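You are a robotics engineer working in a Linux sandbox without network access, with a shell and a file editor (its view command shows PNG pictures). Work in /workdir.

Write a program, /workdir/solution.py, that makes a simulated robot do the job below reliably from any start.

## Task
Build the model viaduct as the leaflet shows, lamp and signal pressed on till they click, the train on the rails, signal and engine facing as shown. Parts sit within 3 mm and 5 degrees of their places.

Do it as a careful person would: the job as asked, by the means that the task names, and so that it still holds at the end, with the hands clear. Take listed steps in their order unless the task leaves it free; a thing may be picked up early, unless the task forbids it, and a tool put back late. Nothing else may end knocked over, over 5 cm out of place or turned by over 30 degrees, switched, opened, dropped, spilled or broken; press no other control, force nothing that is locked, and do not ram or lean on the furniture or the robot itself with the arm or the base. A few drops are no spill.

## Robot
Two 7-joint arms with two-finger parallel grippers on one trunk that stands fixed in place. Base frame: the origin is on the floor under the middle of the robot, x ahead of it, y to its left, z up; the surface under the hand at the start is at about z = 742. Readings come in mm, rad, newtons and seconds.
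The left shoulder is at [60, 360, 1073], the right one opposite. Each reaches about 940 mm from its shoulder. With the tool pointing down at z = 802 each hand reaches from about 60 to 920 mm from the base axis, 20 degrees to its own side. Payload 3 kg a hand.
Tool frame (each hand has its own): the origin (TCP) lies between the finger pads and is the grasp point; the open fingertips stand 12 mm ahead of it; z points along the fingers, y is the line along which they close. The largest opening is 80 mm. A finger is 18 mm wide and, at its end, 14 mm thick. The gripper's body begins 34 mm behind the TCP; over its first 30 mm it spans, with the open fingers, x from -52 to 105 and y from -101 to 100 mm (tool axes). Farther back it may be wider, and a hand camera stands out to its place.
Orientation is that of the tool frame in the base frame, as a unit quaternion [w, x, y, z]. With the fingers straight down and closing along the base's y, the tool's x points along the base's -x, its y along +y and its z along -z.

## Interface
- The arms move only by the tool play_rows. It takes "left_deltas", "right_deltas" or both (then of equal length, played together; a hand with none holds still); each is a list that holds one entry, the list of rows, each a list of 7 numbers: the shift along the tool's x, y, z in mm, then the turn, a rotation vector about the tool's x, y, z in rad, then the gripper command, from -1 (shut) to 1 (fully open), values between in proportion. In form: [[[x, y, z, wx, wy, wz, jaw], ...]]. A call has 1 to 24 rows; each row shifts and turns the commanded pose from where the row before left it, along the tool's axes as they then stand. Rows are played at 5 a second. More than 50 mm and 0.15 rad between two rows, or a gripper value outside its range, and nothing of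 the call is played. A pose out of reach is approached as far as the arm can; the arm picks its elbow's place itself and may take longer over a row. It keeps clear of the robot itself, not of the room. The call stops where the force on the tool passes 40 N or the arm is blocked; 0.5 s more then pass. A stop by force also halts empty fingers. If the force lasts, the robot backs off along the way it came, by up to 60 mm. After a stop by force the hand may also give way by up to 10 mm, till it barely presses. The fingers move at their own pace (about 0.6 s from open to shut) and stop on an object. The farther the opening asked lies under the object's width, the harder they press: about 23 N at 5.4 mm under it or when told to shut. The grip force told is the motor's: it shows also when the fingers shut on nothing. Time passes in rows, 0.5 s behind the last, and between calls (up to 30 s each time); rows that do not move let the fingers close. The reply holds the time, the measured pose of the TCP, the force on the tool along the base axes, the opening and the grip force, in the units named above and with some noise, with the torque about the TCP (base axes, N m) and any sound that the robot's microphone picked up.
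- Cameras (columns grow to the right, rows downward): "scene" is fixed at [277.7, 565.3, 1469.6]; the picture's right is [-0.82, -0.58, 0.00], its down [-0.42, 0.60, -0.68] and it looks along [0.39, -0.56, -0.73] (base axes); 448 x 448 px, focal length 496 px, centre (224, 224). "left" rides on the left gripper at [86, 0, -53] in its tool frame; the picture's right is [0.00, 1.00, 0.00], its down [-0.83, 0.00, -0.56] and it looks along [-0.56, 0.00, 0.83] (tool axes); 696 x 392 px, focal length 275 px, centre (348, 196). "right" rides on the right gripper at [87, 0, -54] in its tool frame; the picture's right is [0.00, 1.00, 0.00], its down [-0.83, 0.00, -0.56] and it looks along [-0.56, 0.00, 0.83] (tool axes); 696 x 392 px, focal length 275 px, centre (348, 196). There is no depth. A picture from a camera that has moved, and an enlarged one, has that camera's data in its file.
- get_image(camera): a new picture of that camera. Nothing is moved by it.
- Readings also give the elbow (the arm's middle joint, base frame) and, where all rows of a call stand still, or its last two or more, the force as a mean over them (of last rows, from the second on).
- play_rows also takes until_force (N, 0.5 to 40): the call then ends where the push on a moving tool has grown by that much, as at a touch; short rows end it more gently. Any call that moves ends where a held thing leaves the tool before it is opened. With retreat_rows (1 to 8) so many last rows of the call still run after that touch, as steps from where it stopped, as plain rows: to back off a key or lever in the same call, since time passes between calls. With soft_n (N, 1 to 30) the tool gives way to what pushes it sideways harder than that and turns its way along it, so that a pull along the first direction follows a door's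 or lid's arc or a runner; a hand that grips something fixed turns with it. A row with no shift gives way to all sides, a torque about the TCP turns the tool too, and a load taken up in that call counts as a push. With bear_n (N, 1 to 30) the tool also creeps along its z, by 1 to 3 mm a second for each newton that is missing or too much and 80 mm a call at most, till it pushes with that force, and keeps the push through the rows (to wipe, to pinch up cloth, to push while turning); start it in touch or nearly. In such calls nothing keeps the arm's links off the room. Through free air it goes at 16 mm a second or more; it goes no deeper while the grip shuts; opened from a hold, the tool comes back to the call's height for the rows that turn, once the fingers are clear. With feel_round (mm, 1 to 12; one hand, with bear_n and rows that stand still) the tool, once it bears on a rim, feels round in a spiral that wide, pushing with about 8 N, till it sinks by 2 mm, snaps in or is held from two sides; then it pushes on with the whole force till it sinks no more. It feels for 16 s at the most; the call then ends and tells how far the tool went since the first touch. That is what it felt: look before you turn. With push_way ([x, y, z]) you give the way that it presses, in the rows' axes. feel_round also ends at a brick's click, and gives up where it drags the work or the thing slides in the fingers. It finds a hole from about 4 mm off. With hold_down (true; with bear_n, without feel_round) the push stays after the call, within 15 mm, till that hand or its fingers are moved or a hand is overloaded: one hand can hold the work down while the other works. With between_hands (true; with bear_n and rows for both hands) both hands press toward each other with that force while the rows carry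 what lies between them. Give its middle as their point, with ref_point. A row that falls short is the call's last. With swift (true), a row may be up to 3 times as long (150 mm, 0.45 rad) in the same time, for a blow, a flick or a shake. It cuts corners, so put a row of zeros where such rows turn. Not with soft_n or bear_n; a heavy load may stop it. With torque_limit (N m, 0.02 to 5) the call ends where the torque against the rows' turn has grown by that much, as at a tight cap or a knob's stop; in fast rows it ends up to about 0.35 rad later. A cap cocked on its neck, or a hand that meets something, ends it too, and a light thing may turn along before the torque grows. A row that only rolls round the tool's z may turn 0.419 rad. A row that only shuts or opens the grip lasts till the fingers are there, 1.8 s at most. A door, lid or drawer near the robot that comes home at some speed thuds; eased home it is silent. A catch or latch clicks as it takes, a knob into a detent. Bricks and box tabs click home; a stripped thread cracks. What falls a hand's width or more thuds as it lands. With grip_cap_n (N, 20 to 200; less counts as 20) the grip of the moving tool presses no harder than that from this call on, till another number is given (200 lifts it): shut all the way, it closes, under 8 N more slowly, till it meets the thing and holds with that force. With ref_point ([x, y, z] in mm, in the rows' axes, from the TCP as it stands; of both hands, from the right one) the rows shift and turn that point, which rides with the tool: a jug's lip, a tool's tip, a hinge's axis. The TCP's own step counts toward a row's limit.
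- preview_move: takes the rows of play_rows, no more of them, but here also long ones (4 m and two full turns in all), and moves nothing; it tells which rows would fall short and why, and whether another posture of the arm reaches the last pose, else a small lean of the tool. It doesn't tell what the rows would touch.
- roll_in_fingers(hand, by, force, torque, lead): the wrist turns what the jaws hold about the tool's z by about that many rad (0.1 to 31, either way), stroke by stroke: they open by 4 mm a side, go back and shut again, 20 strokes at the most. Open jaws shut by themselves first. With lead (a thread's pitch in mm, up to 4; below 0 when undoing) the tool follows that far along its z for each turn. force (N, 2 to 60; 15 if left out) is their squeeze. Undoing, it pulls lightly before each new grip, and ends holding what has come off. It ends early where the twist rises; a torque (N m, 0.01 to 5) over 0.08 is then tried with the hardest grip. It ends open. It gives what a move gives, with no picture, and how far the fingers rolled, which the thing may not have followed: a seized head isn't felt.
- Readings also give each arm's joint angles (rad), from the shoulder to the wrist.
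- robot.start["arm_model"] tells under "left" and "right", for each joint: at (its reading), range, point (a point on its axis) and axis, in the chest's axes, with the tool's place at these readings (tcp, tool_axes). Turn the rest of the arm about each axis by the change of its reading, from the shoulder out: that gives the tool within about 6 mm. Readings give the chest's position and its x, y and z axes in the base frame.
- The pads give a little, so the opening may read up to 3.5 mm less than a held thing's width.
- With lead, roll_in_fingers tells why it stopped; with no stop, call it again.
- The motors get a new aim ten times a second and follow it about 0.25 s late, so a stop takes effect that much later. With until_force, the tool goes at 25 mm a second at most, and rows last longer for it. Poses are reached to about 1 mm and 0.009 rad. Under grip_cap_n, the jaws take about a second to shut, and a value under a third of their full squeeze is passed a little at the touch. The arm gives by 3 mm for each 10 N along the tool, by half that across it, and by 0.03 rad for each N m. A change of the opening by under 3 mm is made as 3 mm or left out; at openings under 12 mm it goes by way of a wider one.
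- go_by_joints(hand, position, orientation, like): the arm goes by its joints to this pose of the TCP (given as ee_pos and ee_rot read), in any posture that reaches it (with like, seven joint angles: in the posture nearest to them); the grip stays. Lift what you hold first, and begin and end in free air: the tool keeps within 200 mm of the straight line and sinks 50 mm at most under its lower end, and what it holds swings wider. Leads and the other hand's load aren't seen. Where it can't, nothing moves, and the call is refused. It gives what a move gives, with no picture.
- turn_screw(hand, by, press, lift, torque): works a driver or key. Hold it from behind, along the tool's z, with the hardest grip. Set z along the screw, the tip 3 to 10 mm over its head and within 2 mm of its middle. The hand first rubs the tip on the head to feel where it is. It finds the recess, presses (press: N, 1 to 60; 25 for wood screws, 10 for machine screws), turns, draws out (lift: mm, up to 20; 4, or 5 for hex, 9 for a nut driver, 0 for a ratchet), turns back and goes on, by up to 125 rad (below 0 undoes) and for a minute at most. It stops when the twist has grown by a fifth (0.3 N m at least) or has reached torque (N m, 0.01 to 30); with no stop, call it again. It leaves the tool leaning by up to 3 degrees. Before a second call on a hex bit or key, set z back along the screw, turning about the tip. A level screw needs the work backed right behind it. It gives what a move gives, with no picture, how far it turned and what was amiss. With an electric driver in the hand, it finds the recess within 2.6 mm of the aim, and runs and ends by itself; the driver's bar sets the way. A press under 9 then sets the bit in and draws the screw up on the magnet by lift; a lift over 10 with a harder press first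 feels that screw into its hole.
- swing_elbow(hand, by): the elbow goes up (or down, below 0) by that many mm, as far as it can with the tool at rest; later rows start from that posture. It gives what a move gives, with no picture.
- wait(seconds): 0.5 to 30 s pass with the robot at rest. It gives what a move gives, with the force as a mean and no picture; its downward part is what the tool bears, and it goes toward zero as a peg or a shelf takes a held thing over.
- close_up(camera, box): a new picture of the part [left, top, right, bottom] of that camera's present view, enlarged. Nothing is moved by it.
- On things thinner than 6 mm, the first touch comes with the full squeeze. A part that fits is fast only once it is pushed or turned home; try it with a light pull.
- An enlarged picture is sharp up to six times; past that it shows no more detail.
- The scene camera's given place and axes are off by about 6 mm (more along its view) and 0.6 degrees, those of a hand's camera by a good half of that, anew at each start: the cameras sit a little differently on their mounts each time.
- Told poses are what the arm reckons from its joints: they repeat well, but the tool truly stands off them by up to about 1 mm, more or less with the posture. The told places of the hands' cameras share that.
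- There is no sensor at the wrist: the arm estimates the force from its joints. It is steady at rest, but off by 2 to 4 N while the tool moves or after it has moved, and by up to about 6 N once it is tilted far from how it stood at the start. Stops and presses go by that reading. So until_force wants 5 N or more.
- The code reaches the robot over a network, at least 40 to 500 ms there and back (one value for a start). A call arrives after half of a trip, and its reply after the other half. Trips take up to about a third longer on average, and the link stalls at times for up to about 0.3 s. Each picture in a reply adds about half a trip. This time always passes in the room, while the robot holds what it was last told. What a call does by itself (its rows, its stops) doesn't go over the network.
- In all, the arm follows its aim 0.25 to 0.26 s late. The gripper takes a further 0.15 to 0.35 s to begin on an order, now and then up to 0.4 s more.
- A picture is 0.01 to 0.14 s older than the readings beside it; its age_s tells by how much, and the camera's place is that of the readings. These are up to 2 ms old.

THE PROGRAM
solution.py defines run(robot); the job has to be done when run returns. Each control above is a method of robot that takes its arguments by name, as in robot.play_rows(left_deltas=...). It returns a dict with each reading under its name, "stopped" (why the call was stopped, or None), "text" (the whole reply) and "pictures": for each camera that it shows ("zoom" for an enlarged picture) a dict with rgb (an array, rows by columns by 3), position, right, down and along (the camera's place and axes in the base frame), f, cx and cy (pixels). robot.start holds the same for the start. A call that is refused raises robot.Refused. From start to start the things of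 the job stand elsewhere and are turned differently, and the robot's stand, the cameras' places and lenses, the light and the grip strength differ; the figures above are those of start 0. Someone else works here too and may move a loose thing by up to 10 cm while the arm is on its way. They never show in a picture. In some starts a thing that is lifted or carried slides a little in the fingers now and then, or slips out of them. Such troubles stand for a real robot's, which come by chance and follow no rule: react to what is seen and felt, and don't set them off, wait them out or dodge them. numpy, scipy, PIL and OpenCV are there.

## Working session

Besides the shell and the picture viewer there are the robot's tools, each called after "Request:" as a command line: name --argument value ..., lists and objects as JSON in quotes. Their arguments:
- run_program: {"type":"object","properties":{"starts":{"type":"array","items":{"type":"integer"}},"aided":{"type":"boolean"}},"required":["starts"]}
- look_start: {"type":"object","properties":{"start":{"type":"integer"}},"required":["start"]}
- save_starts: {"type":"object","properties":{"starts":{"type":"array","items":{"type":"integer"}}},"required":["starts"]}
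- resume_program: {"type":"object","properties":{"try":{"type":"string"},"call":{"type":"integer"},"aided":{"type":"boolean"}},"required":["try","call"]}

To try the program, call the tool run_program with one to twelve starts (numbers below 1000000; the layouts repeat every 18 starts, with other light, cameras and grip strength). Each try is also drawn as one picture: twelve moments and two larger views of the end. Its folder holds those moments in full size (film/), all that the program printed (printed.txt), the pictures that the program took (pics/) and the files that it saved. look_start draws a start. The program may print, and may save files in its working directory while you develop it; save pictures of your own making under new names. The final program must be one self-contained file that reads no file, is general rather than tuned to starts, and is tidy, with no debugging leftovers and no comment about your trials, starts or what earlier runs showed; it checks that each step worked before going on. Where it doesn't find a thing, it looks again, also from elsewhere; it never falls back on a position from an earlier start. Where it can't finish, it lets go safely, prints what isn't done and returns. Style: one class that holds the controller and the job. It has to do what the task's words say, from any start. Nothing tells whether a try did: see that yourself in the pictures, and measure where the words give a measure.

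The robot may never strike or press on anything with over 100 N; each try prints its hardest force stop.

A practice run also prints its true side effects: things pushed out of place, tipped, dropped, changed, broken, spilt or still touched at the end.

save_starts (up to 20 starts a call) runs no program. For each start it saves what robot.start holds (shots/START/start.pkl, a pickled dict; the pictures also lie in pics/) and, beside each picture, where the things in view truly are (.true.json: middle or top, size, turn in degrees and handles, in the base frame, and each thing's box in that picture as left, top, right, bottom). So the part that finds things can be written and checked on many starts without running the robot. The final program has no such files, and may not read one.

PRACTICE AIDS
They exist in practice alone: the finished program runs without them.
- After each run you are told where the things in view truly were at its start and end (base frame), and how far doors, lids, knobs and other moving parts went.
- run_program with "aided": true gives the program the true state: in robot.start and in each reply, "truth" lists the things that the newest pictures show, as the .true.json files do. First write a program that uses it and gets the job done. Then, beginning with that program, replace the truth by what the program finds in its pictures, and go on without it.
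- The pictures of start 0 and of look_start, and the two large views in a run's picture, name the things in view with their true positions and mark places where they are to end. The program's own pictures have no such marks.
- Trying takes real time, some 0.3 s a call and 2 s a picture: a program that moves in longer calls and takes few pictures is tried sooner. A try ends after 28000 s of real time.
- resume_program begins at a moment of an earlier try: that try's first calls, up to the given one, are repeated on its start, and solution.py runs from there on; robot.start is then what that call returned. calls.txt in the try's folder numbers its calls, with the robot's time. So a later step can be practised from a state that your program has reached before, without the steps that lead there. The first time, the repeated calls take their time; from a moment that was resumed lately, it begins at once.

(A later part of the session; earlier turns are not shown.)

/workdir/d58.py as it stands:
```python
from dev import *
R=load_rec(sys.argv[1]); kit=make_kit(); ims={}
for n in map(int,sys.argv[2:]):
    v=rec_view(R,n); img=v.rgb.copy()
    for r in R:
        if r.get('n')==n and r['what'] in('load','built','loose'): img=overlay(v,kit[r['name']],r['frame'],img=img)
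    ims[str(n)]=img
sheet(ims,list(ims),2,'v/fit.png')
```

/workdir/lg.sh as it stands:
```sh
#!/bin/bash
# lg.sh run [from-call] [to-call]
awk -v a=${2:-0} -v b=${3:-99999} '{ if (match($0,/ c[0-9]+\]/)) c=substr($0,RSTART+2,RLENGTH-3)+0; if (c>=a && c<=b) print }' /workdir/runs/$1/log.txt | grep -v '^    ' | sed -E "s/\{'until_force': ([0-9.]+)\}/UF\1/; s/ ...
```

```bash
cd /workdir && W=190 ./lg.sh 035_start67 395 505 | grep -v "review"; ls runs/035_start67/film
```

```text
[c395] play r 24 UF7 t=1005 [640.9 2.1 847.9] err [ 0.1 1.1 -0.3] 0.30 F [0.6, -0.6, 1.2] gap 36.00 el 1278 
[c396] play r 9 UF7 t=1008 [641.5 3.2 839.2] err [0.7 2.2 3.1] 0.30 F [0.0, -0.9, 7.0] gap 36.00 el 1273 
[c397] play r 1 UF7 t=1009 [641.5 3.2 839.2] err [0.7 2.2 3.1] 0.30 F [-0.5, -1.1, 7.2] gap 36.00 el 1273 
[c397] landed 0.61
[c398] play r 1 t=1011 [641.5 3. 839.2] err [0.7 2. 3.1] 0.30 F [2.8, -1.0, 2.0] gap 45.00 el 1273 
[c399] play r 7 t=1013 [641.1 2.7 880.3] err [ 0.3 0.6 -3. ] 0.20 F [1.6, -1.0, -0.9] gap 45.00 el 1294 
[c400] built v88 arch 0.93 <641.5,31.0,807.1 yaw87.2 tilt1.0> d [0.5 0.1 1.2] [ 1. 0.2 -0.1]
[c400] state 288
[c400] PLAN deck right cost 0.14 w 58.20 lean 0 0 from <377.4,89.8,739.4 yaw-90.1 tilt0.1> to slot
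[c401] play r 1 t=1015 [641.1 2.7 880.2] err [ 0.2 0.4 -1. ] 0.28 F [1.6, -0.9, -0.9] gap 67.00 el 1293 
[c402] play r 24 t=1021 [480.8 44. 893. ] err [ 0.2 -0.7 -1. ] 0.46 F [1.5, 0.3, -0.9] gap 67.00 el 1351 
[c403] play r 19 t=1025 [377.5 71.1 803.1] err [ 0.1 -0.7 -1.3] 0.10 F [2.4, -1.5, 0.5] gap 67.00 el 1323 
[c404] loose v89 deck 0.81 <378.0,90.2,740.2 yaw-90.1 tilt0.2> d [0.6 0.4 0.8] [-0.1 -0.1 0. ]
[c405] play r 4 UF10 t=1027 [377.8 71.8 789.2] err [-0.2 -0.4 -1.1] 0.18 F [2.4, -0.6, 0.4] gap 67.00 el 1314 
[c406] play r 9 UF7 t=1030 [377.4 71.5 754.2] err [-0.6 -0.7 -1.1] 0.40 F [2.2, 0.5, -1.0] gap 67.00 el 1294 
[c407] play r 1 t=1031 [377.5 71.4 754.1] err [-0.5 -0.8 -1.2] 0.40 F [1.7, 0.0, 0.7] gap 57.80 el 1294 
[c408] play r 5 t=1033 [377.8 72. 780. ] err [0. 0.1 0.2] 0.40 F [2.2, -0.9, -2.5] gap 57.80 el 1310 
[c409] play r 17 t=1038 [585.2 15. 884.6] err [0.1 0.5 0.9] 0.38 F [0.0, -1.7, -0.6] gap 57.80 el 1306 
[c410] load v90 deck 0.98 <585.8,33.7,870.6 yaw-92.6 tilt0.2> d [ 0.4 -0.8 -0. ] [-0. 0.3 -0. ]
[c410] site v90 asm 0.40 <642.1,32.1,741.6 yaw-92.6 tilt0.1> d [ 0. 0.1 -0.1] [-0. 0. 0.1]
[c411] play r 7 t=1040 [640.7 14.6 877.8] err [-0.3 0.4 0.4] 0.43 F [1.1, -1.1, -1.2] gap 57.80 el 1273 
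[c412] play r 5 UF10 t=1042 [641.2 14.5 865.5] err [0.2 0.5 0. ] 0.46 F [1.6, -1.8, -0.1] gap 57.80 el 1268 
[c413] load v91 deck 1.00 <641.8,33.1,851.5 yaw-92.6 tilt0.4> d [ 0. 0. -0.] [ 0. 0.1 -0. ]
[c413] site v91 asm 0.40 <642.1,32.1,741.5 yaw-92.6 tilt0.1> d [ 0. 0.1 -0.1] [-0. 0. 0.1]
[c413] miss [0.5 1.1 0.8]
[c414] play r 1 UF10 t=1044 [641.4 12.8 864.2] err [-0. -0.1 0.3] 0.13 F [0.9, 0.9, -1.1] gap 57.80 el 1267 
[c415] play r 11 UF7 t=1046 [641.6 13.2 855.2] err [0.2 0.3 3.3] 0.25 F [0.9, -0.2, 4.6] gap 57.80 el 1263 
[c416] play r 1 UF7 t=1047 [641.7 13.3 855.2] err [0.3 0.4 3.3] 0.25 F [1.0, -0.2, 4.6] gap 57.80 el 1263 
[c416] landed 0.76
[c417] play r 1 t=1049 [641.6 13.2 855.3] err [0.2 0.3 3.4] 0.13 F [1.6, 0.2, 1.3] gap 66.80 el 1263 
[c418] play r 7 t=1051 [641.3 13. 897.3] err [-0. -0.1 -2.1] 0.13 F [1.5, -0.5, -2.9] gap 66.80 el 1280 
[c419] built v92 deck 0.81 <642.2,31.6,841.3 yaw-92.6 tilt0.1> d [-0. -0.6 0.8] [-0.1 0. -0. ]
[c419] state 288
[c419] PLAN track left cost 4.29 w 24.20 lean 0 0 from <514.4,-215.7,742.7 yaw89.5 tilt0.3> to slot
[c420] play l 1 t=1054 [ 381.4 481.3 1058.5] err [ 1. 0.7 -0.8] 0.26 F [0.4, -2.0, -1.6] gap 32.80 el 1376 
[c421] play r 15 t=1057 [ 380.6 -479.4 1060.5] err [0.6 0.6 0.5] 0.28 F [1.5, -0.4, -0.6] gap 66.80 el 1365 
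[c422] play l 22 t=1062 [ 513.6 -186.2 810.9] err [-1.3 -0.5 1.4] 0.09 F [0.6, -0.6, 0.9] gap 32.80 el 1213 
[c423] loose v93 track 0.94 <514.9,-215.9,742.2 yaw89.6 tilt0.5> d [ 0.6 -0.3 -0.6] [0.4 0.1 0. ]
[c424] play l 4 UF10 t=1064 [ 514.6 -186.4 795. ] err [-0.9 -0.4 0.9] 0.46 F [1.9, -1.4, 1.0] gap 32.80 el 1204 
[c425] play l 10 UF7 t=1067 [ 515.3 -186.1 759.6] err [ 0.1 -0.1 0.5] 0.40 F [2.4, 0.6, -0.2] gap 32.80 el 1182 
[c426] play l 1 t=1068 [ 515.3 -186.2 759.8] err [ 0.1 -0.2 0.7] 0.40 F [2.3, 0.5, -0.1] gap 22.90 el 1182 
[c427] play l 5 t=1070 [ 515.2 -186.3 784.6] err [-0.1 -0.2 0.2] 0.40 F [-0.4, -0.5, -3.7] gap 22.90 el 1197 
[c428] play l 24 t=1076 [565.5 60.1 890.7] err [ 0.2 -0.1 -1.1] 0.20 F [0.1, -1.1, -2.3] gap 22.90 el 1332 
[c429] play l 3 t=1077 [589.4 64.4 897.7] err [ 0.7 -0. -0.4] 0.21 F [-1.1, -1.2, -2.5] gap 22.90 el 1324 
[c430] load v94 track 0.81 <587.2,34.5,880.4 yaw87.4 tilt0.3> d [-0.1 0.1 0. ] [-0.1 0. 0.1]
[c430] site v94 asm 0.90 <641.5,30.9,742.5 yaw-92.7 tilt0.2> d [-0.1 -0.1 0. ] [-0. 0.1 -0. ]
[c431] play l 7 t=1080 [643.6 60.6 893.1] err [0.1 0.1 0.1] 0.11 F [1.0, -1.6, -2.0] gap 22.90 el 1294 
[c432] play l 5 UF10 t=1081 [643.7 60.8 880.7] err [ 0.3 0.2 -0.3] 0.18 F [1.5, -0.7, -1.1] gap 22.90 el 1288 
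[c433] load v95 track 0.77 <641.5,30.8,863.7 yaw87.4 tilt0.3> d [ 0. -0. 0.1] [-0.1 -0. -0. ]
[c433] site v95 asm 0.88 <641.6,30.8,742.4 yaw-92.7 tilt0.2> d [-0. -0.1 0. ] [-0. 0. -0.]
[c433] miss [0.6 0.2 0.8]
[c434] play l 1 UF10 t=1083 [644.1 60.3 879. ] err [ 0.1 -0.1 -0.2] 0.40 F [1.6, -0.7, -1.6] gap 22.90 el 1287 
[c435] play l 13 UF7 t=1086 [644.5 60.5 869.6] err [0.5 0.1 0. ] 0.40 F [1.3, -0.9, -0.3] gap 22.90 el 1282 STOP12
[c436] play l 6 UF7 t=1088 [644.7 60.4 869.6] err [ 0.7 -0. 0. ] 0.40 F [1.2, -0.5, -0.4] gap 22.90 el 1282 STOP6
[c436] landed -0.15
[c437] play l 4 t=1089 [644.1 60.6 880.5] err [ 0.1 0.2 -0.2] 0.45 F [1.0, -0.5, -2.1] gap 22.90 el 1288 
[c438] play l 1 UF10 t=1090 [643.8 58.3 879.4] err [-0. 0.3 0.2] 0.40 F [0.2, -0.3, -1.1] gap 22.90 el 1287 
[c439] play l 13 UF7 t=1093 [644.6 57.8 871. ] err [ 0.8 -0.2 0. ] 0.63 F [0.9, -0.8, -0.5] gap 22.90 el 1282 STOP12
[c440] play l 7 UF7 t=1095 [644.6 57.7 870.9] err [ 0.8 -0.3 0. ] 0.42 F [0.4, -0.3, -0.9] gap 22.90 el 1283 STOP5
[c440] landed 1.16
[c441] play l 1 t=1096 [643.7 58.3 880.8] err [-0.1 0.3 0.1] 0.35 F [-0.4, -0.5, -1.5] gap 22.90 el 1288 
[c442] play l 1 UF10 t=1096 [644.1 60.4 879.5] err [ 0.1 -0. 0.3] 0.35 F [-1.1, -2.4, -1.1] gap 22.90 el 1288 
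[c443] play l 13 UF7 t=1099 [644.2 60.4 869.3] err [ 0.2 -0. 0. ] 0.18 F [-1.3, -1.1, -0.4] gap 22.90 el 1283 STOP11
[c444] play l 6 UF7 t=1101 [644.4 60.3 869.3] err [ 0.4 -0.1 0. ] 0.18 F [-1.5, -0.6, -0.4] gap 22.90 el 1283 STOP6
[c444] landed -0.45
[c445] play l 1 t=1102 [644.4 60.3 869.3] err [ 0.4 -0.1 0. ] 0.18 F [-1.5, -0.9, -0.6] gap 32.90 el 1283 
[c446] play l 7 t=1104 [644.1 60.2 914.8] err [-0.2 -0.2 0.5] 0.18 F [0.1, -0.8, -2.4] gap 32.90 el 1302 
[c447] built v96 track 0.88 <642.4,30.1,852.0 yaw87.1 tilt0.3> d [ 0.5 -0.6 -0.4] [ 0.2 0. -0.3]
[c447] state 288
[c447] PLAN parapet right cost 6.28 w 8.20 lean 15 15 from <656.7,-278.3,742.1 yaw106.7 tilt0.5> to slot
[c448] play r 1 t=1107 [ 381. -479.3 1061. ] err [0.8 0.5 0.8] 0.51 F [0.9, -0.5, 0.9] gap 17.50 el 1366 
[c449] play l 15 t=1111 [ 380.8 481.1 1058.8] err [ 0.8 1.1 -1.2] 0.41 F [-0.9, -1.4, -0.7] gap 32.90 el 1375 
[c450] play r 16 t=1115 [ 658.2 -280.6 817.8] err [ 0.2 0.3 -0.8] 0.35 F [0.3, -1.1, 0.5] gap 17.50 el 1293 
[c451] loose v97 parapet 1.02 <656.6,-277.6,742.2 yaw106.7 tilt0.5> d [-0.1 0.7 0.1] [0. 0. 0.1]
[c452] play r 4 UF10 t=1116 [ 657.6 -280.6 803.2] err [-0.2 -0.4 -0.4] 0.51 F [0.9, -2.6, 1.6] gap 17.50 el 1286 
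[c453] play r 9 UF7 t=1119 [ 656.9 -280.4 768.7] err [-0.7 -0.1 0.1] 0.35 F [2.3, -0.8, 0.9] gap 17.50 el 1266 
[c454] play r 1 t=1120 [ 657. -280.5 768.9] err [-0.6 -0.2 0.3] 0.51 F [2.6, -0.9, 1.4] gap 7.00 el 1266 
[c455] play r 5 t=1122 [ 657.3 -280.1 794.1] err [-0. 0.3 0.4] 0.35 F [1.5, -0.3, -0.9] gap 7.00 el 1280 
[c456] play r 24 t=1127 [443.5 -79.1 790.1] err [-0.8 -0.9 -1. ] 0.70 F [3.0, -0.3, -1.1] gap 0.00 el 1326 STOP22: the held thing left the tool; the comm 
[c456] MISHAP the parapet slipped out of the fingers
[c457] play r 1 t=1128 [443.5 -79.1 789.9] err [-0.5 -0.5 -0.8] 0.57 F [1.1, -0.6, -1.4] gap 10.10 el 1326 
[c458] play r 7 t=1130 [443.8 -79.1 835.1] err [-0.1 -0.3 -0.3] 0.57 F [0.8, 0.4, -1.8] gap 10.10 el 1348 
[c458] state 288
[c459] play r 11 t=1133 [ 380.8 -80.1 1004.9] err [-0.8 2. -0.5] 0.77 F [1.9, -1.4, -1.0] gap 10.10 el 1398 
[c461] play r 14 t=1137 [ 442.1 -94.8 1012.3] err [-0.4 1.4 0.3] 0.43 F [-0.2, 0.3, -1.5] gap 10.10 el 1391 
[c463] play r 14 t=1141 [ 446.6 -81.8 1012.2] err [-0.6 0.2 -0.1] 0.57 F [0.6, -1.0, -0.7] gap 10.10 el 1399 
[c464] site v98 asm 0.79 <640.3,30.7,742.1 yaw-92.9 tilt0.6> d [-0. -0. -0.] [-0. 0.1 0. ]
[c464] built v98 hut 0.53 <600.7,103.1,752.7 yaw-93.7 tilt1.1> d [ 0.2 -0. 0.3] [ 0.8 -1.4 -0.8]
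[c464] found parapet 0.84 <456.8,-100.6,741.9 yaw56.2 tilt2.4>
[c465] play r 24 t=1152 [ 383.8 -457.1 1059.2] err [0. 0.4 1.9] 0.51 F [2.2, 0.1, -0.9] gap 10.10 el 1372 
[c466] play r 2 t=1152 [ 380.2 -479.7 1061.2] err [0.2 0.3 1.2] 0.46 F [0.2, 0.5, -0.7] gap 10.10 el 1374 
[c467] play l 15 t=1156 [566.9 29.8 864.4] err [-1.1 -0.8 -0.4] 0.49 F [0.5, -0.5, -1.7] gap 32.90 el 1317 
[c469] play l 1 t=1157 [555.1 30.1 858.7] err [-1. -0.5 0.6] 0.44 F [0.8, -2.3, -2.8] gap 32.90 el 1324 
[c470] closely lamp [616.9 30.5 764.3] 2 [0.0, 0.11] <571.5,82.0,742.2 yaw30.5 tilt1.3>
[c471] play l 8 t=1168 [ 490.7 66.3 1050. ] err [0.2 0.8 0. ] 0.36 F [-1.1, 0.0, -0.9] gap 32.90 el 1373 
[c473] play l 6 t=1170 [ 492. 225.7 1049.6] err [ 1.5 0.6 -0.4] 0.43 F [0.3, -1.2, -1.9] gap 32.90 el 1392 
[c475] play l 6 t=1172 [ 491.1 385.3 1049.9] err [ 0.6 0.6 -0.1] 0.36 F [0.2, -3.4, -0.6] gap 32.90 el 1395 
[c477] play l 24 t=1177 [ 611.4 384.7 1060.4] err [ 0.5 -0. -1. ] 0.33 F [-1.5, -0.8, -1.3] gap 32.90 el 1388 
[c478] play l 21 t=1182 [ 716.6 384.4 1070.1] err [ 0.9 -0.1 -1.3] 0.35 F [-1.0, -1.3, -1.6] gap 32.90 el 1374 
[c480] play l 6 t=1184 [ 716.2 224.9 1071.2] err [ 0.5 -0. -0.2] 0.32 F [0.2, 0.0, -2.3] gap 32.90 el 1368 
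[c482] play l 6 t=1186 [ 716.6 65.5 1071.4] err [0.9 0.2 0. ] 0.35 F [0.4, -0.9, -1.1] gap 32.90 el 1341 
[c484] play l 24 t=1192 [ 496.7 336.3 1064.7] err [ 0.3 -0.1 0.8] 0.36 F [1.3, -1.7, -2.2] gap 32.90 el 1392 
[c485] play l 13 t=1195 [ 379.9 479.6 1060.6] err [-0.1 -0.4 0.6] 0.34 F [0.5, -0.7, -4.1] gap 32.90 el 1360 
[c486] play l 1 t=1196 [ 380.2 479.5 1060.5] err [ 0.2 -0.3 0.3] 0.36 F [0.5, -0.6, -4.4] gap 32.90 el 1362 
[c487] straighten left None
[c488] play r 14 t=1201 [ 490.9 4.5 1046.8] err [ 0.2 -0. -3.3] 0.66 F [1.3, -1.6, -1.3] gap 10.10 el 1358 
[c490] play r 6 t=1203 [ 490.8 -156. 1050.9] err [ 0.1 -0.9 0.8] 0.62 F [2.7, 0.3, -0.8] gap 10.10 el 1389 
[c492] play r 6 t=1205 [ 490.6 -315.2 1052.2] err [-0.1 -0.5 2.1] 0.26 F [2.3, -1.0, 0.2] gap 10.10 el 1396 
[c494] play r 24 t=1211 [ 702.8 -314.2 1071.3] err [0.1 0.3 1. ] 0.37 F [0.4, -0.4, -0.6] gap 10.10 el 1379 
[c495] play r 2 t=1212 [ 715. -314. 1071.8] err [-0.4 0.5 0.4] 0.55 F [-0.3, 1.7, 0.1] gap 10.10 el 1375 
[c497] play r 6 t=1214 [ 714.2 -154.5 1071.1] err [-1.2 0.4 -0.3] 0.58 F [0.0, -0.9, -2.5] gap 10.10 el 1361 
[c499] play r 6 t=1216 [ 715.1 4.8 1069.8] err [-0.3 0.1 -1.6] 0.58 F [-1.0, 0.1, -2.0] gap 10.10 el 1323 
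[c500] site v110 asm 0.77 <640.7,31.0,742.3 yaw-92.9 tilt0.5> d [-0. -0. -0.] [0. 0. 0.]
[c500] built v109 hut 0.61 <601.3,102.8,753.3 yaw-93.2 tilt1.6> d [0.5 0.1 0.6] [-1.2 -1.7 -0.3]
[c500] built v107 track 0.51 <642.3,30.7,852.8 yaw-92.9 tilt0.9> d [0.6 0. 0.5] [-0.2 -1.4 0. ]
[c500] found lamp 0.82 <690.7,-171.9,750.7 yaw-102.8 tilt94.4>
[c500] state 330
[c500] PLAN parapet left cost 6.24 w 8.20 lean 14 15 from <456.7,-100.4,741.8 yaw56.1 tilt2.0> to slot
[c501] play l 1 t=1222 [ 379.8 480. 1060.5] err [-0.6 0.2 0.3] 0.57 F [1.2, -2.1, -1.1] gap 16.90 el 1374 
[c502] play r 24 t=1228 [ 399.2 -453.5 1062.6] err [ 0.3 -0.9 2. ] 0.29 F [0.6, -1.8, -1.1] gap 10.10 el 1377 
[c503] play r 2 t=1229 [ 380.8 -480.3 1061.4] err [ 0.8 -0.3 1.4] 0.47 F [1.6, -0.1, -1.4] gap 10.10 el 1373 
[c504] play l 23 t=1234 [454.3 -97.3 817.5] err [-2. -0.1 -0.8] 0.35 F [0.1, -2.0, 0.6] gap 16.90 el 1299 
[c505] loose v115 parapet 0.83 <453.6,-105.3,740.5 yaw56.0 tilt2.3> d [-3.2 -4.9 -1.3] [ 0.4 -0.3 -0. ]
[c505] PLAN parapet left cost 6.22 w 8.20 lean 13 15 from <453.6,-105.3,740.5 yaw56.0 tilt2.3> to slot
00_0s.png
01_58s.png
02_115s.png
03_193s.png
04_303s.png
05_497s.png
06_690s.png
07_978s.png
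08_1212s.png
09_1521s.png
10_1824s.png
11_2155s.png
```

View /workdir/v/fit.png

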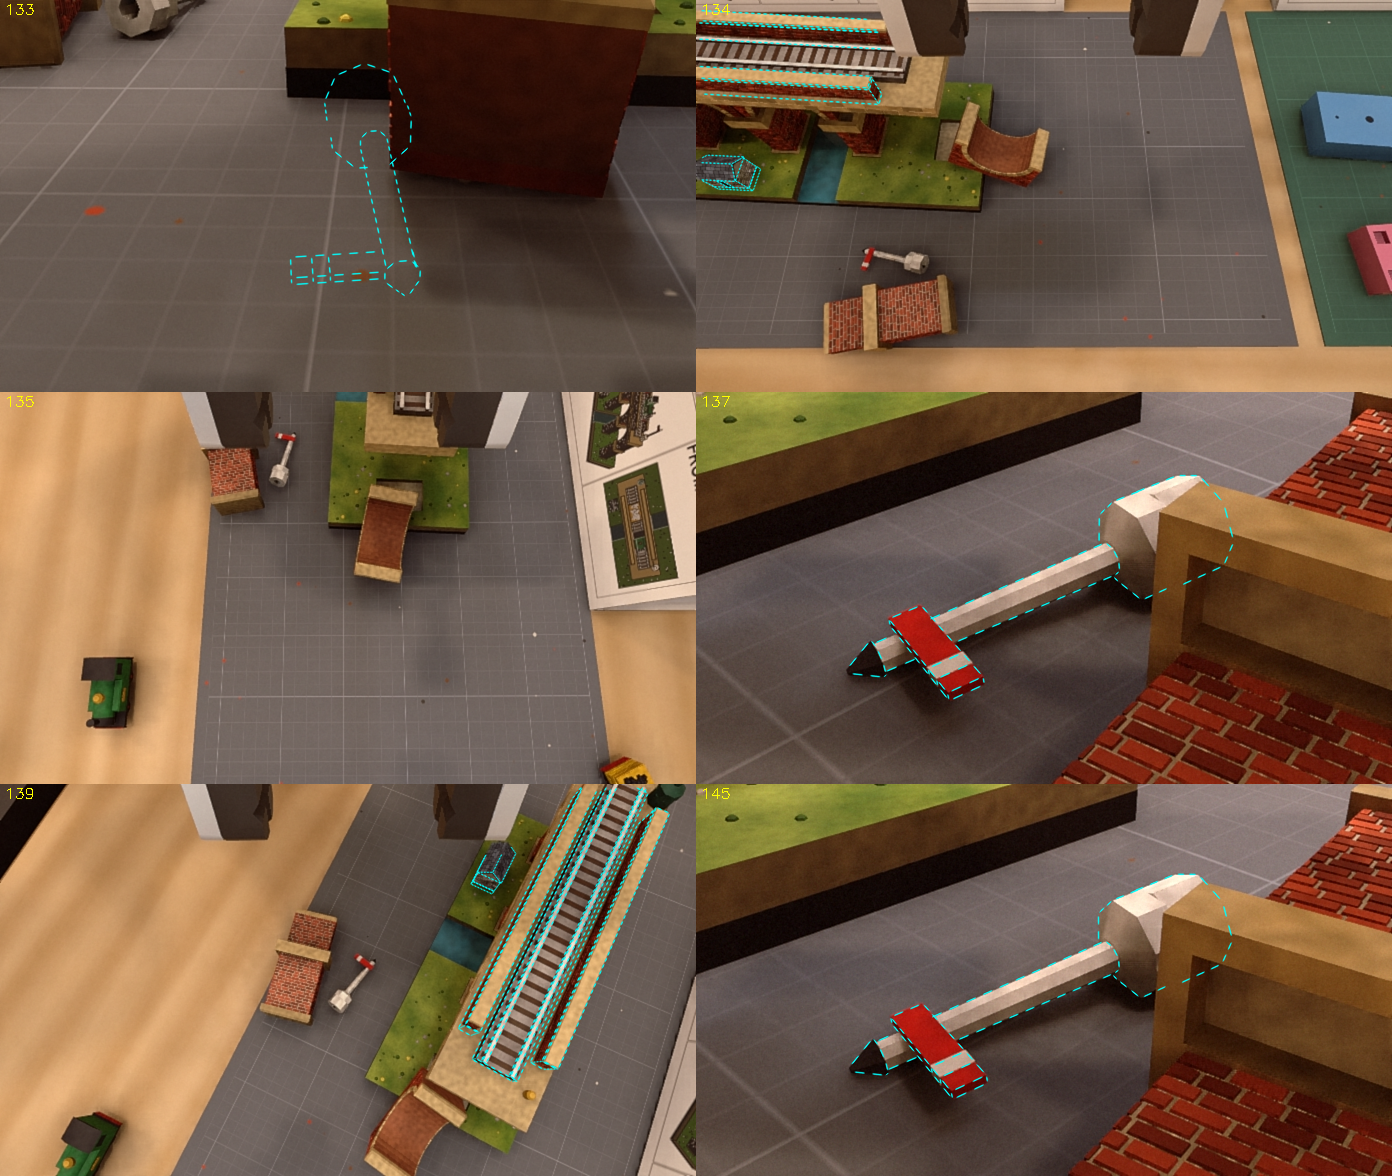

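```bash
cd /workdir && export OMP_NUM_THREADS=1 OPENBLAS_NUM_THREADS=1 && python d58.py 035_start67 96 97 98 99 100 110; sed -n 215,354p src/50_grasp.py
```

```text
    """Poses, a row apart, from one pose to another; the first and the last row are gentler."""
    count = int(max(np.linalg.norm(end[:3, 3] - start[:3, 3]) / step, turn_on_way(start, end, spin) / 0.135)) + 1
    shares = np.cumsum([0.4, *[1] * count, 0.4] if count > 1 else [1])
    return [part_way(start, end, share, spin) for share in shares / shares[-1]]


def followable(arm, poses):
    """Whether the arm can go through the poses without meeting a joint's limit."""
    angles, room, _ = solve_arm(arm, poses)
    return room.min() > 0.02 and np.abs(np.diff(angles[:, 6])).max(initial=0) < 1


def keeps_clear(carried, tools, cloud, margin, height=0):
    """Whether the (shape, pose in the tool) pairs keep a margin from the cloud and a height over the table."""
    return all(height_over_table(form, tool @ place) > max(margin, height)
               and gap_between(form, tool @ place, cloud, margin) >= margin
               for tool in tools for form, place in carried)


def at_height(frame, z):
    return shifted(frame, (z - frame[2, 3]) * Z)


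def way_over(arm, start, end, carried, cloud, floor, step):
    """Poses that lead up, across and down, as low as what is carried keeps clear; across above 'floor' if possible."""
    levels = range(int(min(start[2, 3], end[2, 3])), 1130, 15)
    for (margin, height), z in product(((18, floor), (18, 0), (6, 0)), levels):
        first, last = (at_height(frame, max(z, frame[2, 3])) for frame in (start, end))
        for spin in (0, 1, -1) if keeps_clear(carried, (first, last), cloud, margin, height) else ():
            across = line(first, last, 20, spin)
            if followable(arm, [start, first, *across, end]):
                if keeps_clear(carried, across, cloud, margin, height):
                    legs = [(start, first, 0), (first, last, spin), (last, end, 0)]
                    return [tool for a, b, rolls in legs if not np.allclose(a, b) for tool in line(a, b, step, rolls)]
                break
    return None


def relief_of(cloud):
    """The height of whatever stands within about 10 mm of each 5 mm cell, the cells counted from RELIEF_CORNER."""
    relief = np.full((280, 360), TABLE_Z)
    cells = np.rint((cloud[:, :2] - RELIEF_CORNER) / 5).astype(int).clip(0, (279, 359))
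    np.maximum.at(relief, tuple(cells.T), cloud[:, 2])
    return ndimage.maximum_filter(relief, 5)


def touching_heights(relief, skin, spots):
    """The height of the tool, over each of the spots, at which points that lie about it as given touch the relief."""
    cells, which = np.unique(np.rint(skin[:, :2] / 5).astype(int) @ (relief.shape[1], 1), return_inverse=True)
    lowest = np.full(len(cells), np.inf)
    np.minimum.at(lowest, which, skin[:, 2])
    under = np.rint((spots - RELIEF_CORNER) / 5).astype(int) @ (relief.shape[1], 1)
    return (relief.take(under[..., None] + cells, mode='clip') - lowest).max(-1)


def best_bends(arm, start, end, spin, skin, relief, mat):
    """Two spots, between which the tool turns, for a way that passes over little and keeps off the table's edges."""
    ends = np.array([start[:2, 3], end[:2, 3]])
    low, high = ends.min(0) - 200, ends.max(0) + 200
    grid = np.stack(np.meshgrid(*map(np.arange, low, high, (10, 10)), indexing='ij'), -1)
    angle = turn_on_way(start, end, spin)
    lifts = np.array([touching_heights(relief, skin @ part_way(start, end, share, spin)[:3, :3].T, grid)
                      for share in np.linspace(0, 1, 2 + int(angle / 0.3))])
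    edge = (grid[..., 1] - mat[3] + 130).clip(0) + (np.maximum(mat[0] - 130, 390) - grid[..., 0]).clip(0)
    risks = lifts - lifts.min((1, 2), keepdims=True) + 20 + edge / 2

    def leg(a, b, turned):
        total = 0
        for share, stage in zip(np.linspace(0, 1, 30), np.linspace(*turned, 30)):
            i, j = np.moveaxis(((a + share * (b - a) - low) / 10 + 0.5).astype(int), -1, 0)
            total = total + risks[round(stage * (len(risks) - 1)), i, j]
        return total * np.maximum(np.linalg.norm(b - a, axis=-1), 130 * angle * np.ptp(turned))

    def within_reach(frame):
        spots = np.vstack([ends, grid[1:-1:3, 1:-1:3].reshape(-1, 2)])
        tools = np.array([pose((*spot, frame[2, 3]), frame[:3, :3]) for spot in spots])
        return spots[np.isfinite(reach_costs(arm, tools)) | (spots == frame[:2, 3]).all(1)]

    first, last = within_reach(start), within_reach(end)
    total = leg(ends[0], first, (0, 0))[:, None] + leg(first[:, None], last, (0, 1)) + leg(last, ends[1], (1, 1))
    i, j = np.unravel_index(total.argmin(), total.shape)
    return first[i], last[j]


def low_way(arm, start, end, skin, cloud, mat, room):
    """Poses that carry points of the tool round things rather than over them, 'room' mm above what lies beneath."""
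    wrist = {spin: solve_arm(arm, [start, *line(start, end, 40, spin)])[0][:, 6] for spin in (0, 1, -1)}
    spin = next((spin for spin, angles in wrist.items() if np.abs(np.diff(angles)).max() < 1), 0)
    relief = relief_of(cloud)
    bends = [pose((*spot, 0), frame[:3, :3])
             for spot, frame in zip(best_bends(arm, start, end, spin, skin, relief, mat), (start, end))]
    stops = [at_height(start, 0), *bends, at_height(end, 0)]
    way = stops[:1] + [tool for a, b, rolls in zip(stops, stops[1:], (0, spin, 0))
                       if not np.allclose(a, b) for tool in line(a, b, 20, rolls)]
    needs = room + np.array([touching_heights(relief, skin @ tool[:3, :3].T, tool[:2, 3]) for tool in way])
    needs = ndimage.maximum_filter1d(needs, 3)
    needs[[0, -1]] = np.maximum(needs[[0, -1]], (start[2, 3], end[2, 3]))
    rows = np.arange(len(way))
    way = [at_height(tool, z) for tool, z in zip(way, (needs - 22 * np.abs(rows[:, None] - rows)).max(1))]
    return [*line(start, way[0], 22), *way[1:], *line(way[-1], end, 22)]


def hands_apart(a, b, margin):
    """Whether the hands keep a margin from each other in two grasps of one part, and on their ways to and from them."""
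    gaps = (gap_between(form, near.frame @ pose(-back * Z), apply(far.frame, hand_skin(far.opening)), margin)
            for back in (0, 30) for near, far in ((a, b), (b, a)) for form in (HAND_BODY, fingers(near.opening)))
    return all(gap >= margin for gap in gaps)


def varied(grasps, costs):
    """The cheapest grasp, as (cost, grasp), of each place along the part, lean along it, and side of the camera."""
    best = {}
    for i in np.argsort(-costs):
        frame = grasps[i].frame
        if np.isfinite(costs[i]):
            best[round(frame[0, 3] / 10), round(4 * frame[0, 2]), frame[0, 0] > 0] = costs[i], grasps[i]
    return list(best.values())


def meeting_pose(arms, kind, grasps, cloud):
    """A pose of a part before the robot in which the left and the right hand can hold it with the given grasps."""
    wrists = [-grasp.frame[:3, 2] for grasp in grasps]
    half = np.degrees(np.arccos(np.clip(wrists[0] @ wrists[1], -1, 1))) / 2
    if not 3 < half < 87:
        return None
    rotation = Rotation.align_vectors([turn(X, -half) @ Z, turn(X, half) @ Z], wrists)[0].as_matrix()
    middle = (grasps[0].frame[:3, 3] + grasps[1].frame[:3, 3]) / 2
    frames = np.array([pose((x, 0, TABLE_Z + height), turn(Y, -tilt) @ rotation) @ pose(-middle)
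                       for height in range(60, 300, 40) for x in (460, 520, 580) for tilt in (0, 25, 50)])
    costs = frames[:, 2, 3] / 40 + sum(reach_costs(arm, frames @ grasp.frame @ pose(-back * Z))
                                       for arm, grasp in zip(arms, grasps) for back in (0, 60))
    hands = [(form, grasp.frame) for grasp in grasps for form in (HAND_BODY, fingers(grasp.opening))]
    fair = (frames[i] for i in np.argsort(costs) if np.isfinite(costs[i]))
    return next((frame for frame in fair if keeps_clear([(kind, pose()), *hands], [frame], cloud, 20)), None)


def looking_at(point, heading, slant, distance, mount):
    """The tool pose whose camera looks at a point along a heading, 'slant' degrees off straight down."""
    axes = turn(Z, heading) @ turn(Y, -slant) @ np.column_stack([Y, X, -Z])
    return pose(point - distance * axes[:, 2], axes) @ inverse(mount)
```

View /workdir/v/fit.png

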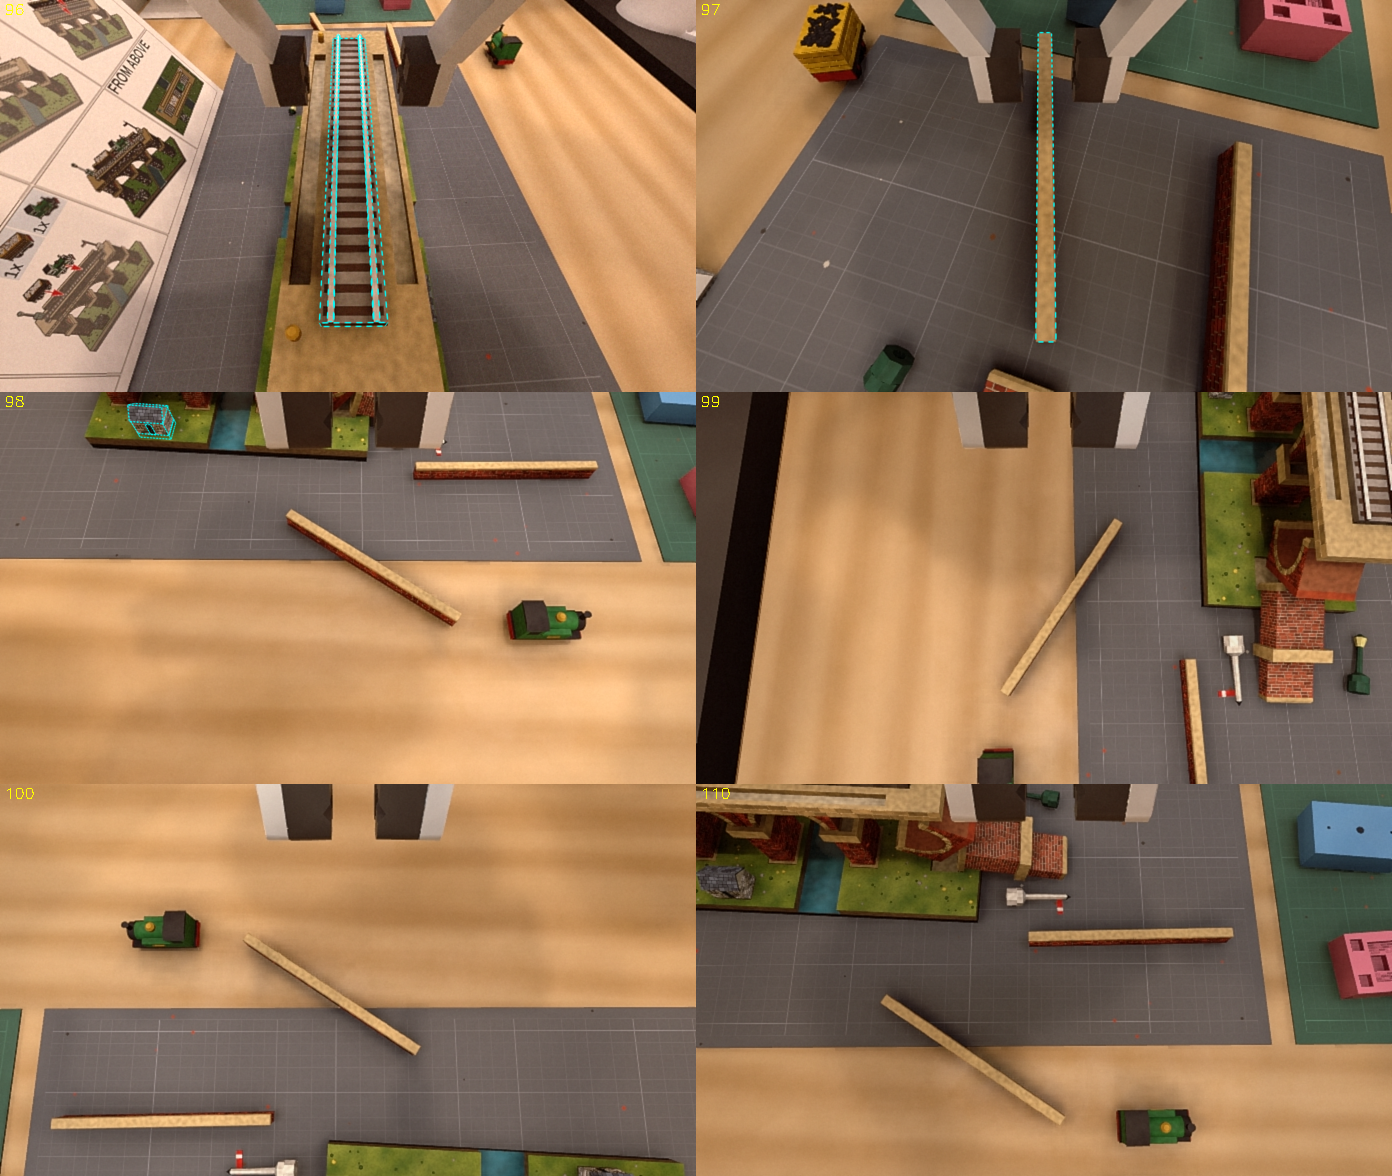

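```bash
cd /workdir && export OMP_NUM_THREADS=1 OPENBLAS_NUM_THREADS=1 && W=190 ./lg.sh 035_start67 338 400 | grep -v "review"; python d58.py 035_start67 83 84 86 87 88 90
```

```text
[c338] play l 4 UF10 t=867 [622.1 322. 812.1] err [ 0.2 -0.1 -1.2] 0.58 F [-1.3, -1.6, 0.9] gap 44.60 el 1311 
[c339] play l 9 UF7 t=869 [621.4 321. 776.9] err [-0.4 -1.1 -1.4] 0.58 F [1.2, -0.7, 0.0] gap 44.60 el 1292 
[c340] play l 1 t=871 [621.3 321.1 777. ] err [-0.5 -1. -1.3] 0.58 F [1.2, -0.6, 0.1] gap 35.60 el 1291 
[c341] play l 5 t=873 [621.7 321.6 801.8] err [ 0.1 -0.1 -1. ] 0.58 F [0.5, -0.1, -1.3] gap 35.60 el 1305 
[c342] play l 24 t=879 [508.9 131.9 795.6] err [-0.1 0.3 1.4] 0.57 F [-0.9, 0.5, -1.1] gap 35.60 el 1329 
[c343] play l 16 t=883 [590.7 105.1 903.5] err [0.5 0.8 0.6] 0.45 F [0.5, -0.8, -1.4] gap 35.60 el 1341 
[c344] load v78 arch 0.61 <590.0,104.2,869.0 yaw-92.7 tilt0.9> d [ 0. 0.7 -0.1] [ 0.9 -0. -0. ]
[c344] site v78 asm 0.79 <641.5,30.5,742.3 yaw-93.0 tilt0.1> d [ 0. -0.3 -0.1] [-0.1 -0.2 0. ]
[c345] play l 7 t=885 [645.3 100.9 896. ] err [ 0.4 -0.1 -0. ] 0.44 F [0.7, -1.7, -1.1] gap 35.60 el 1313 
[c346] play l 5 UF10 t=887 [645.2 100.7 884. ] err [ 0.2 -0.5 -0.3] 0.62 F [0.5, -1.6, -1.1] gap 35.60 el 1307 
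[c347] load v79 arch 0.67 <644.7,99.7,849.5 yaw-93.1 tilt0.6> d [-0. 0.1 0.1] [-0. 0. 0.]
[c347] site v79 asm 0.81 <641.5,30.3,742.2 yaw-92.9 tilt0.2> d [ 0.1 -0.1 0. ] [-0.1 -0.1 0. ]
[c347] miss [0.3 0.8 0.8]
[c348] play l 1 UF10 t=889 [644.4 100.4 882.4] err [-0.7 -1.2 0. ] 0.51 F [0.7, -1.7, -1.0] gap 35.60 el 1308 
[c349] play l 24 UF7 t=894 [644.9 100.5 849.7] err [-0.2 -1.1 0.8] 0.51 F [-0.6, -1.2, -2.1] gap 35.60 el 1294 
[c350] play l 8 UF7 t=897 [644.9 100.5 841. ] err [-0.2 -1.1 2.6] 0.35 F [-1.9, -0.3, 2.2] gap 35.60 el 1289 
[c350] landed 0.13
[c351] play l 1 t=898 [644.8 100.6 840.9] err [-0.3 -1. 2.5] 0.35 F [-0.8, -0.6, -2.3] gap 45.50 el 1289 
[c352] play l 7 t=900 [644.3 100.9 884.8] err [-0.4 -0.3 -0.2] 0.35 F [-0.2, -0.2, -0.6] gap 45.50 el 1309 
[c353] built v80 arch 0.99 <644.7,99.6,806.3 yaw-92.6 tilt0.4> d [-0.2 -0.7 0.2] [-0.2 0. 0.3]
[c353] state 288
[c353] PLAN arch left cost 0.10 w 36 lean 0 0 from <516.4,347.7,741.8 yaw80.9 tilt0.3> to slot
[c354] play l 24 t=907 [518.5 342.9 871.4] err [-0.5 -0.5 -0.8] 0.65 F [-1.9, -0.5, -1.4] gap 45.50 el 1376 
[c355] play l 2 t=908 [517.4 347.8 827.4] err [ 0.5 0.2 -0.4] 0.38 F [-0.7, 0.5, -2.0] gap 45.50 el 1361 
[c356] loose v81 arch 1.00 <516.7,348.4,742.0 yaw81.0 tilt0.4> d [0.3 0.8 0.2] [-0.4 -0.1 0.1]
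[c357] play l 4 UF10 t=910 [517.2 348. 812.4] err [ 0.3 -0.5 -0.6] 0.61 F [0.7, -0.1, -2.3] gap 45.50 el 1354 
[c358] play l 10 UF7 t=913 [516.6 348.4 777.7] err [-0.2 -0.2 -0.3] 0.64 F [-1.1, -0.6, 0.1] gap 45.50 el 1335 
[c359] play l 1 t=914 [516.7 348.2 777.8] err [-0.1 -0.4 -0.2] 0.59 F [-0.5, -1.0, 2.2] gap 35.60 el 1335 
[c360] play l 5 t=917 [516.6 348.4 802.4] err [-0.2 -0. -0.5] 0.64 F [0.0, -0.1, -0.5] gap 35.60 el 1349 
[c361] play l 24 t=923 [506.7 19.6 796.3] err [-0. -0.6 1.2] 0.43 F [-0.9, 0.5, -1.6] gap 35.60 el 1304 
[c362] play l 10 t=926 [582.8 -35.1 903.3] err [0.1 1. 0.4] 0.59 F [-0.4, -1.3, -3.7] gap 35.60 el 1300 
[c363] load v82 arch 0.66 <582.3,-36.3,868.3 yaw-92.8 tilt0.9> d [-0.2 -0.1 0.3] [0.2 0.6 0.1]
[c363] site v82 asm 0.91 <641.9,30.5,742.5 yaw-93.2 tilt0.3> d [0.1 0.2 0.2] [-0.1 -0.2 -0.1]
[c364] play l 7 t=928 [638.2 -38.1 897.6] err [0.3 0.2 0.2] 0.58 F [-0.4, 0.1, -2.9] gap 35.60 el 1266 
[c365] play l 5 UF10 t=930 [637.8 -38.2 885.3] err [-0.3 0.4 0.2] 0.58 F [-0.5, -1.4, -3.0] gap 35.60 el 1261 
[c366] load v83 arch 0.63 <637.1,-39.3,850.1 yaw-93.3 tilt0.7> d [-0. 0.2 0.1] [ 0.1 -0. 0. ]
[c366] site v83 asm 0.89 <641.5,30.6,742.7 yaw-93.1 tilt0.3> d [-0. 0.2 0.3] [-0. -0.2 -0. ]
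[c366] miss [0.7 0.5 0.3]
[c367] play l 1 UF10 t=931 [638.3 -37.7 883.5] err [-0.2 0.7 -0.1] 0.40 F [-0.1, -1.5, -4.2] gap 35.60 el 1260 
[c368] play l 24 UF7 t=936 [638.8 -38.3 850.6] err [0.3 0.1 0.4] 0.40 F [-1.4, 0.4, -0.9] gap 35.60 el 1244 
[c369] play l 8 UF7 t=939 [638.6 -38.5 842.1] err [ 0.1 -0.1 2.5] 0.37 F [-1.6, 0.0, 2.6] gap 35.60 el 1240 
[c369] landed -0.03
[c370] play l 1 t=940 [638.5 -38.5 840.3] err [-0. -0.1 0.7] 0.37 F [-1.6, 0.4, 0.1] gap 44.60 el 1240 
[c371] play l 7 t=942 [638.4 -37.6 885.2] err [0.4 0.8 0.3] 0.37 F [-0.6, -0.6, 0.4] gap 44.60 el 1260 
[c372] built v84 arch 0.96 <638.1,-39.4,806.4 yaw-93.0 tilt0.2> d [ 0.4 -0.7 -0.7] [ 0.5 -0. 0.1]
[c372] state 288
[c372] PLAN arch right cost 10.06 w 36 lean 30 30 from <592.0,224.5,741.8 yaw30.6 tilt0.6> to slot
[c373] play r 1 t=944 [ 379.1 -479.3 1059.4] err [-0.4 0.4 -0.4] 0.11 F [1.2, -1.7, -0.1] gap 44.50 el 1371 
[c374] play l 16 t=948 [ 381. 481.4 1058.4] err [ 1. 1.4 -1.6] 0.36 F [2.0, -0.7, -3.0] gap 44.60 el 1376 
[c375] play r 24 t=954 [493.9 -63.8 944.4] err [ 0.3 0. -0.3] 0.18 F [1.9, -1.8, -0.5] gap 44.50 el 1385 
[c376] play r 17 t=959 [569.5 208.8 824. ] err [ 0.7 -1. -0.6] 0.10 F [0.8, -0.1, -0.3] gap 44.50 el 1220 
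[c377] loose v85 arch 1.01 <592.0,224.6,743.0 yaw30.6 tilt0.7> d [-0.3 0.3 1.2] [-0.7 -0.8 -0.1]
[c378] play r 4 UF10 t=960 [568.6 210.9 809.7] err [ 0.7 -0.1 -0.9] 0.21 F [1.2, 0.1, -0.2] gap 44.50 el 1210 
[c379] play r 9 UF7 t=964 [568.3 211.1 775.8] err [0.3 0.4 0.2] 0.21 F [-1.3, 0.5, -1.3] gap 44.50 el 1187 
[c380] play r 1 t=965 [568.9 210.5 774.9] err [ 0.9 -0.2 -0.7] 0.31 F [0.3, 1.2, -0.8] gap 36.20 el 1187 
[c381] play r 5 t=967 [568.4 210.6 800.4] err [ 0. -0. 0.1] 0.31 F [0.0, -0.8, -1.0] gap 36.00 el 1205 
[c382] play r 24 t=973 [519.3 166.2 824.6] err [-0.2 -0.1 0.1] 0.56 F [1.6, -0.8, -1.1] gap 36.00 el 1261 
[c383] play r 24 t=978 [504.9 47.4 816.3] err [ 0.1 -0.9 0.3] 0.34 F [1.3, -1.3, -0.4] gap 36.00 el 1303 
[c384] play r 19 t=983 [585. 7.6 902.5] err [-0.3 0.5 0.6] 0.43 F [2.1, -1.0, -0.2] gap 36.00 el 1328 
[c385] load v86 arch 0.94 <585.4,34.4,869.6 yaw87.0 tilt0.4> d [-0.3 1.2 -0.1] [ 0.2 0.2 -0.1]
[c385] site v86 asm 0.84 <641.1,30.6,741.8 yaw-92.7 tilt0.0> d [ 0. -0.1 0.1] [ 0.1 -0.1 0.2]
[c386] play r 7 t=985 [639.8 3.3 896.2] err [-0.4 0.7 1. ] 0.19 F [0.6, -2.3, 0.7] gap 36.00 el 1300 
[c387] play r 5 UF10 t=987 [640. 2.6 882.9] err [-0.1 -0.1 -0.2] 0.11 F [0.2, -0.9, 0.5] gap 36.00 el 1295 
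[c388] load v87 arch 0.93 <640.3,29.9,850.3 yaw87.2 tilt0.2> d [-0. -0. 0.] [-0.1 -0. 0.1]
[c388] site v87 asm 0.79 <641.3,30.6,741.9 yaw-92.7 tilt0.2> d [ 0.1 -0.1 0. ] [-0. -0.2 0.2]
[c388] miss [0.8 0.7 0.8]
[c389] play r 1 UF10 t=988 [640.3 3.7 882. ] err [-0.6 0.5 -0.1] 0.26 F [0.7, -2.7, 0.6] gap 36.00 el 1294 
[c390] play r 24 UF7 t=994 [640.9 4. 847.6] err [ 0. 0.8 -0.6] 0.26 F [1.0, -1.9, 1.2] gap 36.00 el 1277 
[c391] play r 9 UF7 t=995 [640.7 4.6 844.1] err [-0.2 1.4 0. ] 0.30 F [3.7, -0.2, -1.7] gap 36.00 el 1275 STOP6
[c392] play r 8 UF7 t=997 [640.6 4.3 842.8] err [-0.3 1.1 0. ] 0.30 F [2.8, -0.5, -1.0] gap 36.00 el 1275 STOP5
[c392] landed 4.21
[c393] play r 7 t=999 [640. 4.5 883.3] err [-0.9 1.3 -0.3] 0.27 F [2.3, -2.2, -1.6] gap 36.00 el 1295 
[c394] play r 1 UF10 t=1000 [640.8 1.7 882.3] err [0. 0.7 0.2] 0.17 F [1.8, -2.1, 0.0] gap 36.00 el 1295 
[c395] play r 24 UF7 t=1005 [640.9 2.1 847.9] err [ 0.1 1.1 -0.3] 0.30 F [0.6, -0.6, 1.2] gap 36.00 el 1278 
[c396] play r 9 UF7 t=1008 [641.5 3.2 839.2] err [0.7 2.2 3.1] 0.30 F [0.0, -0.9, 7.0] gap 36.00 el 1273 
[c397] play r 1 UF7 t=1009 [641.5 3.2 839.2] err [0.7 2.2 3.1] 0.30 F [-0.5, -1.1, 7.2] gap 36.00 el 1273 
[c397] landed 0.61
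[c398] play r 1 t=1011 [641.5 3. 839.2] err [0.7 2. 3.1] 0.30 F [2.8, -1.0, 2.0] gap 45.00 el 1273 
[c399] play r 7 t=1013 [641.1 2.7 880.3] err [ 0.3 0.6 -3. ] 0.20 F [1.6, -1.0, -0.9] gap 45.00 el 1294 
[c400] built v88 arch 0.93 <641.5,31.0,807.1 yaw87.2 tilt1.0> d [0.5 0.1 1.2] [ 1. 0.2 -0.1]
[c400] state 288
[c400] PLAN deck right cost 0.14 w 58.20 lean 0 0 from <377.4,89.8,739.4 yaw-90.1 tilt0.1> to slot
```

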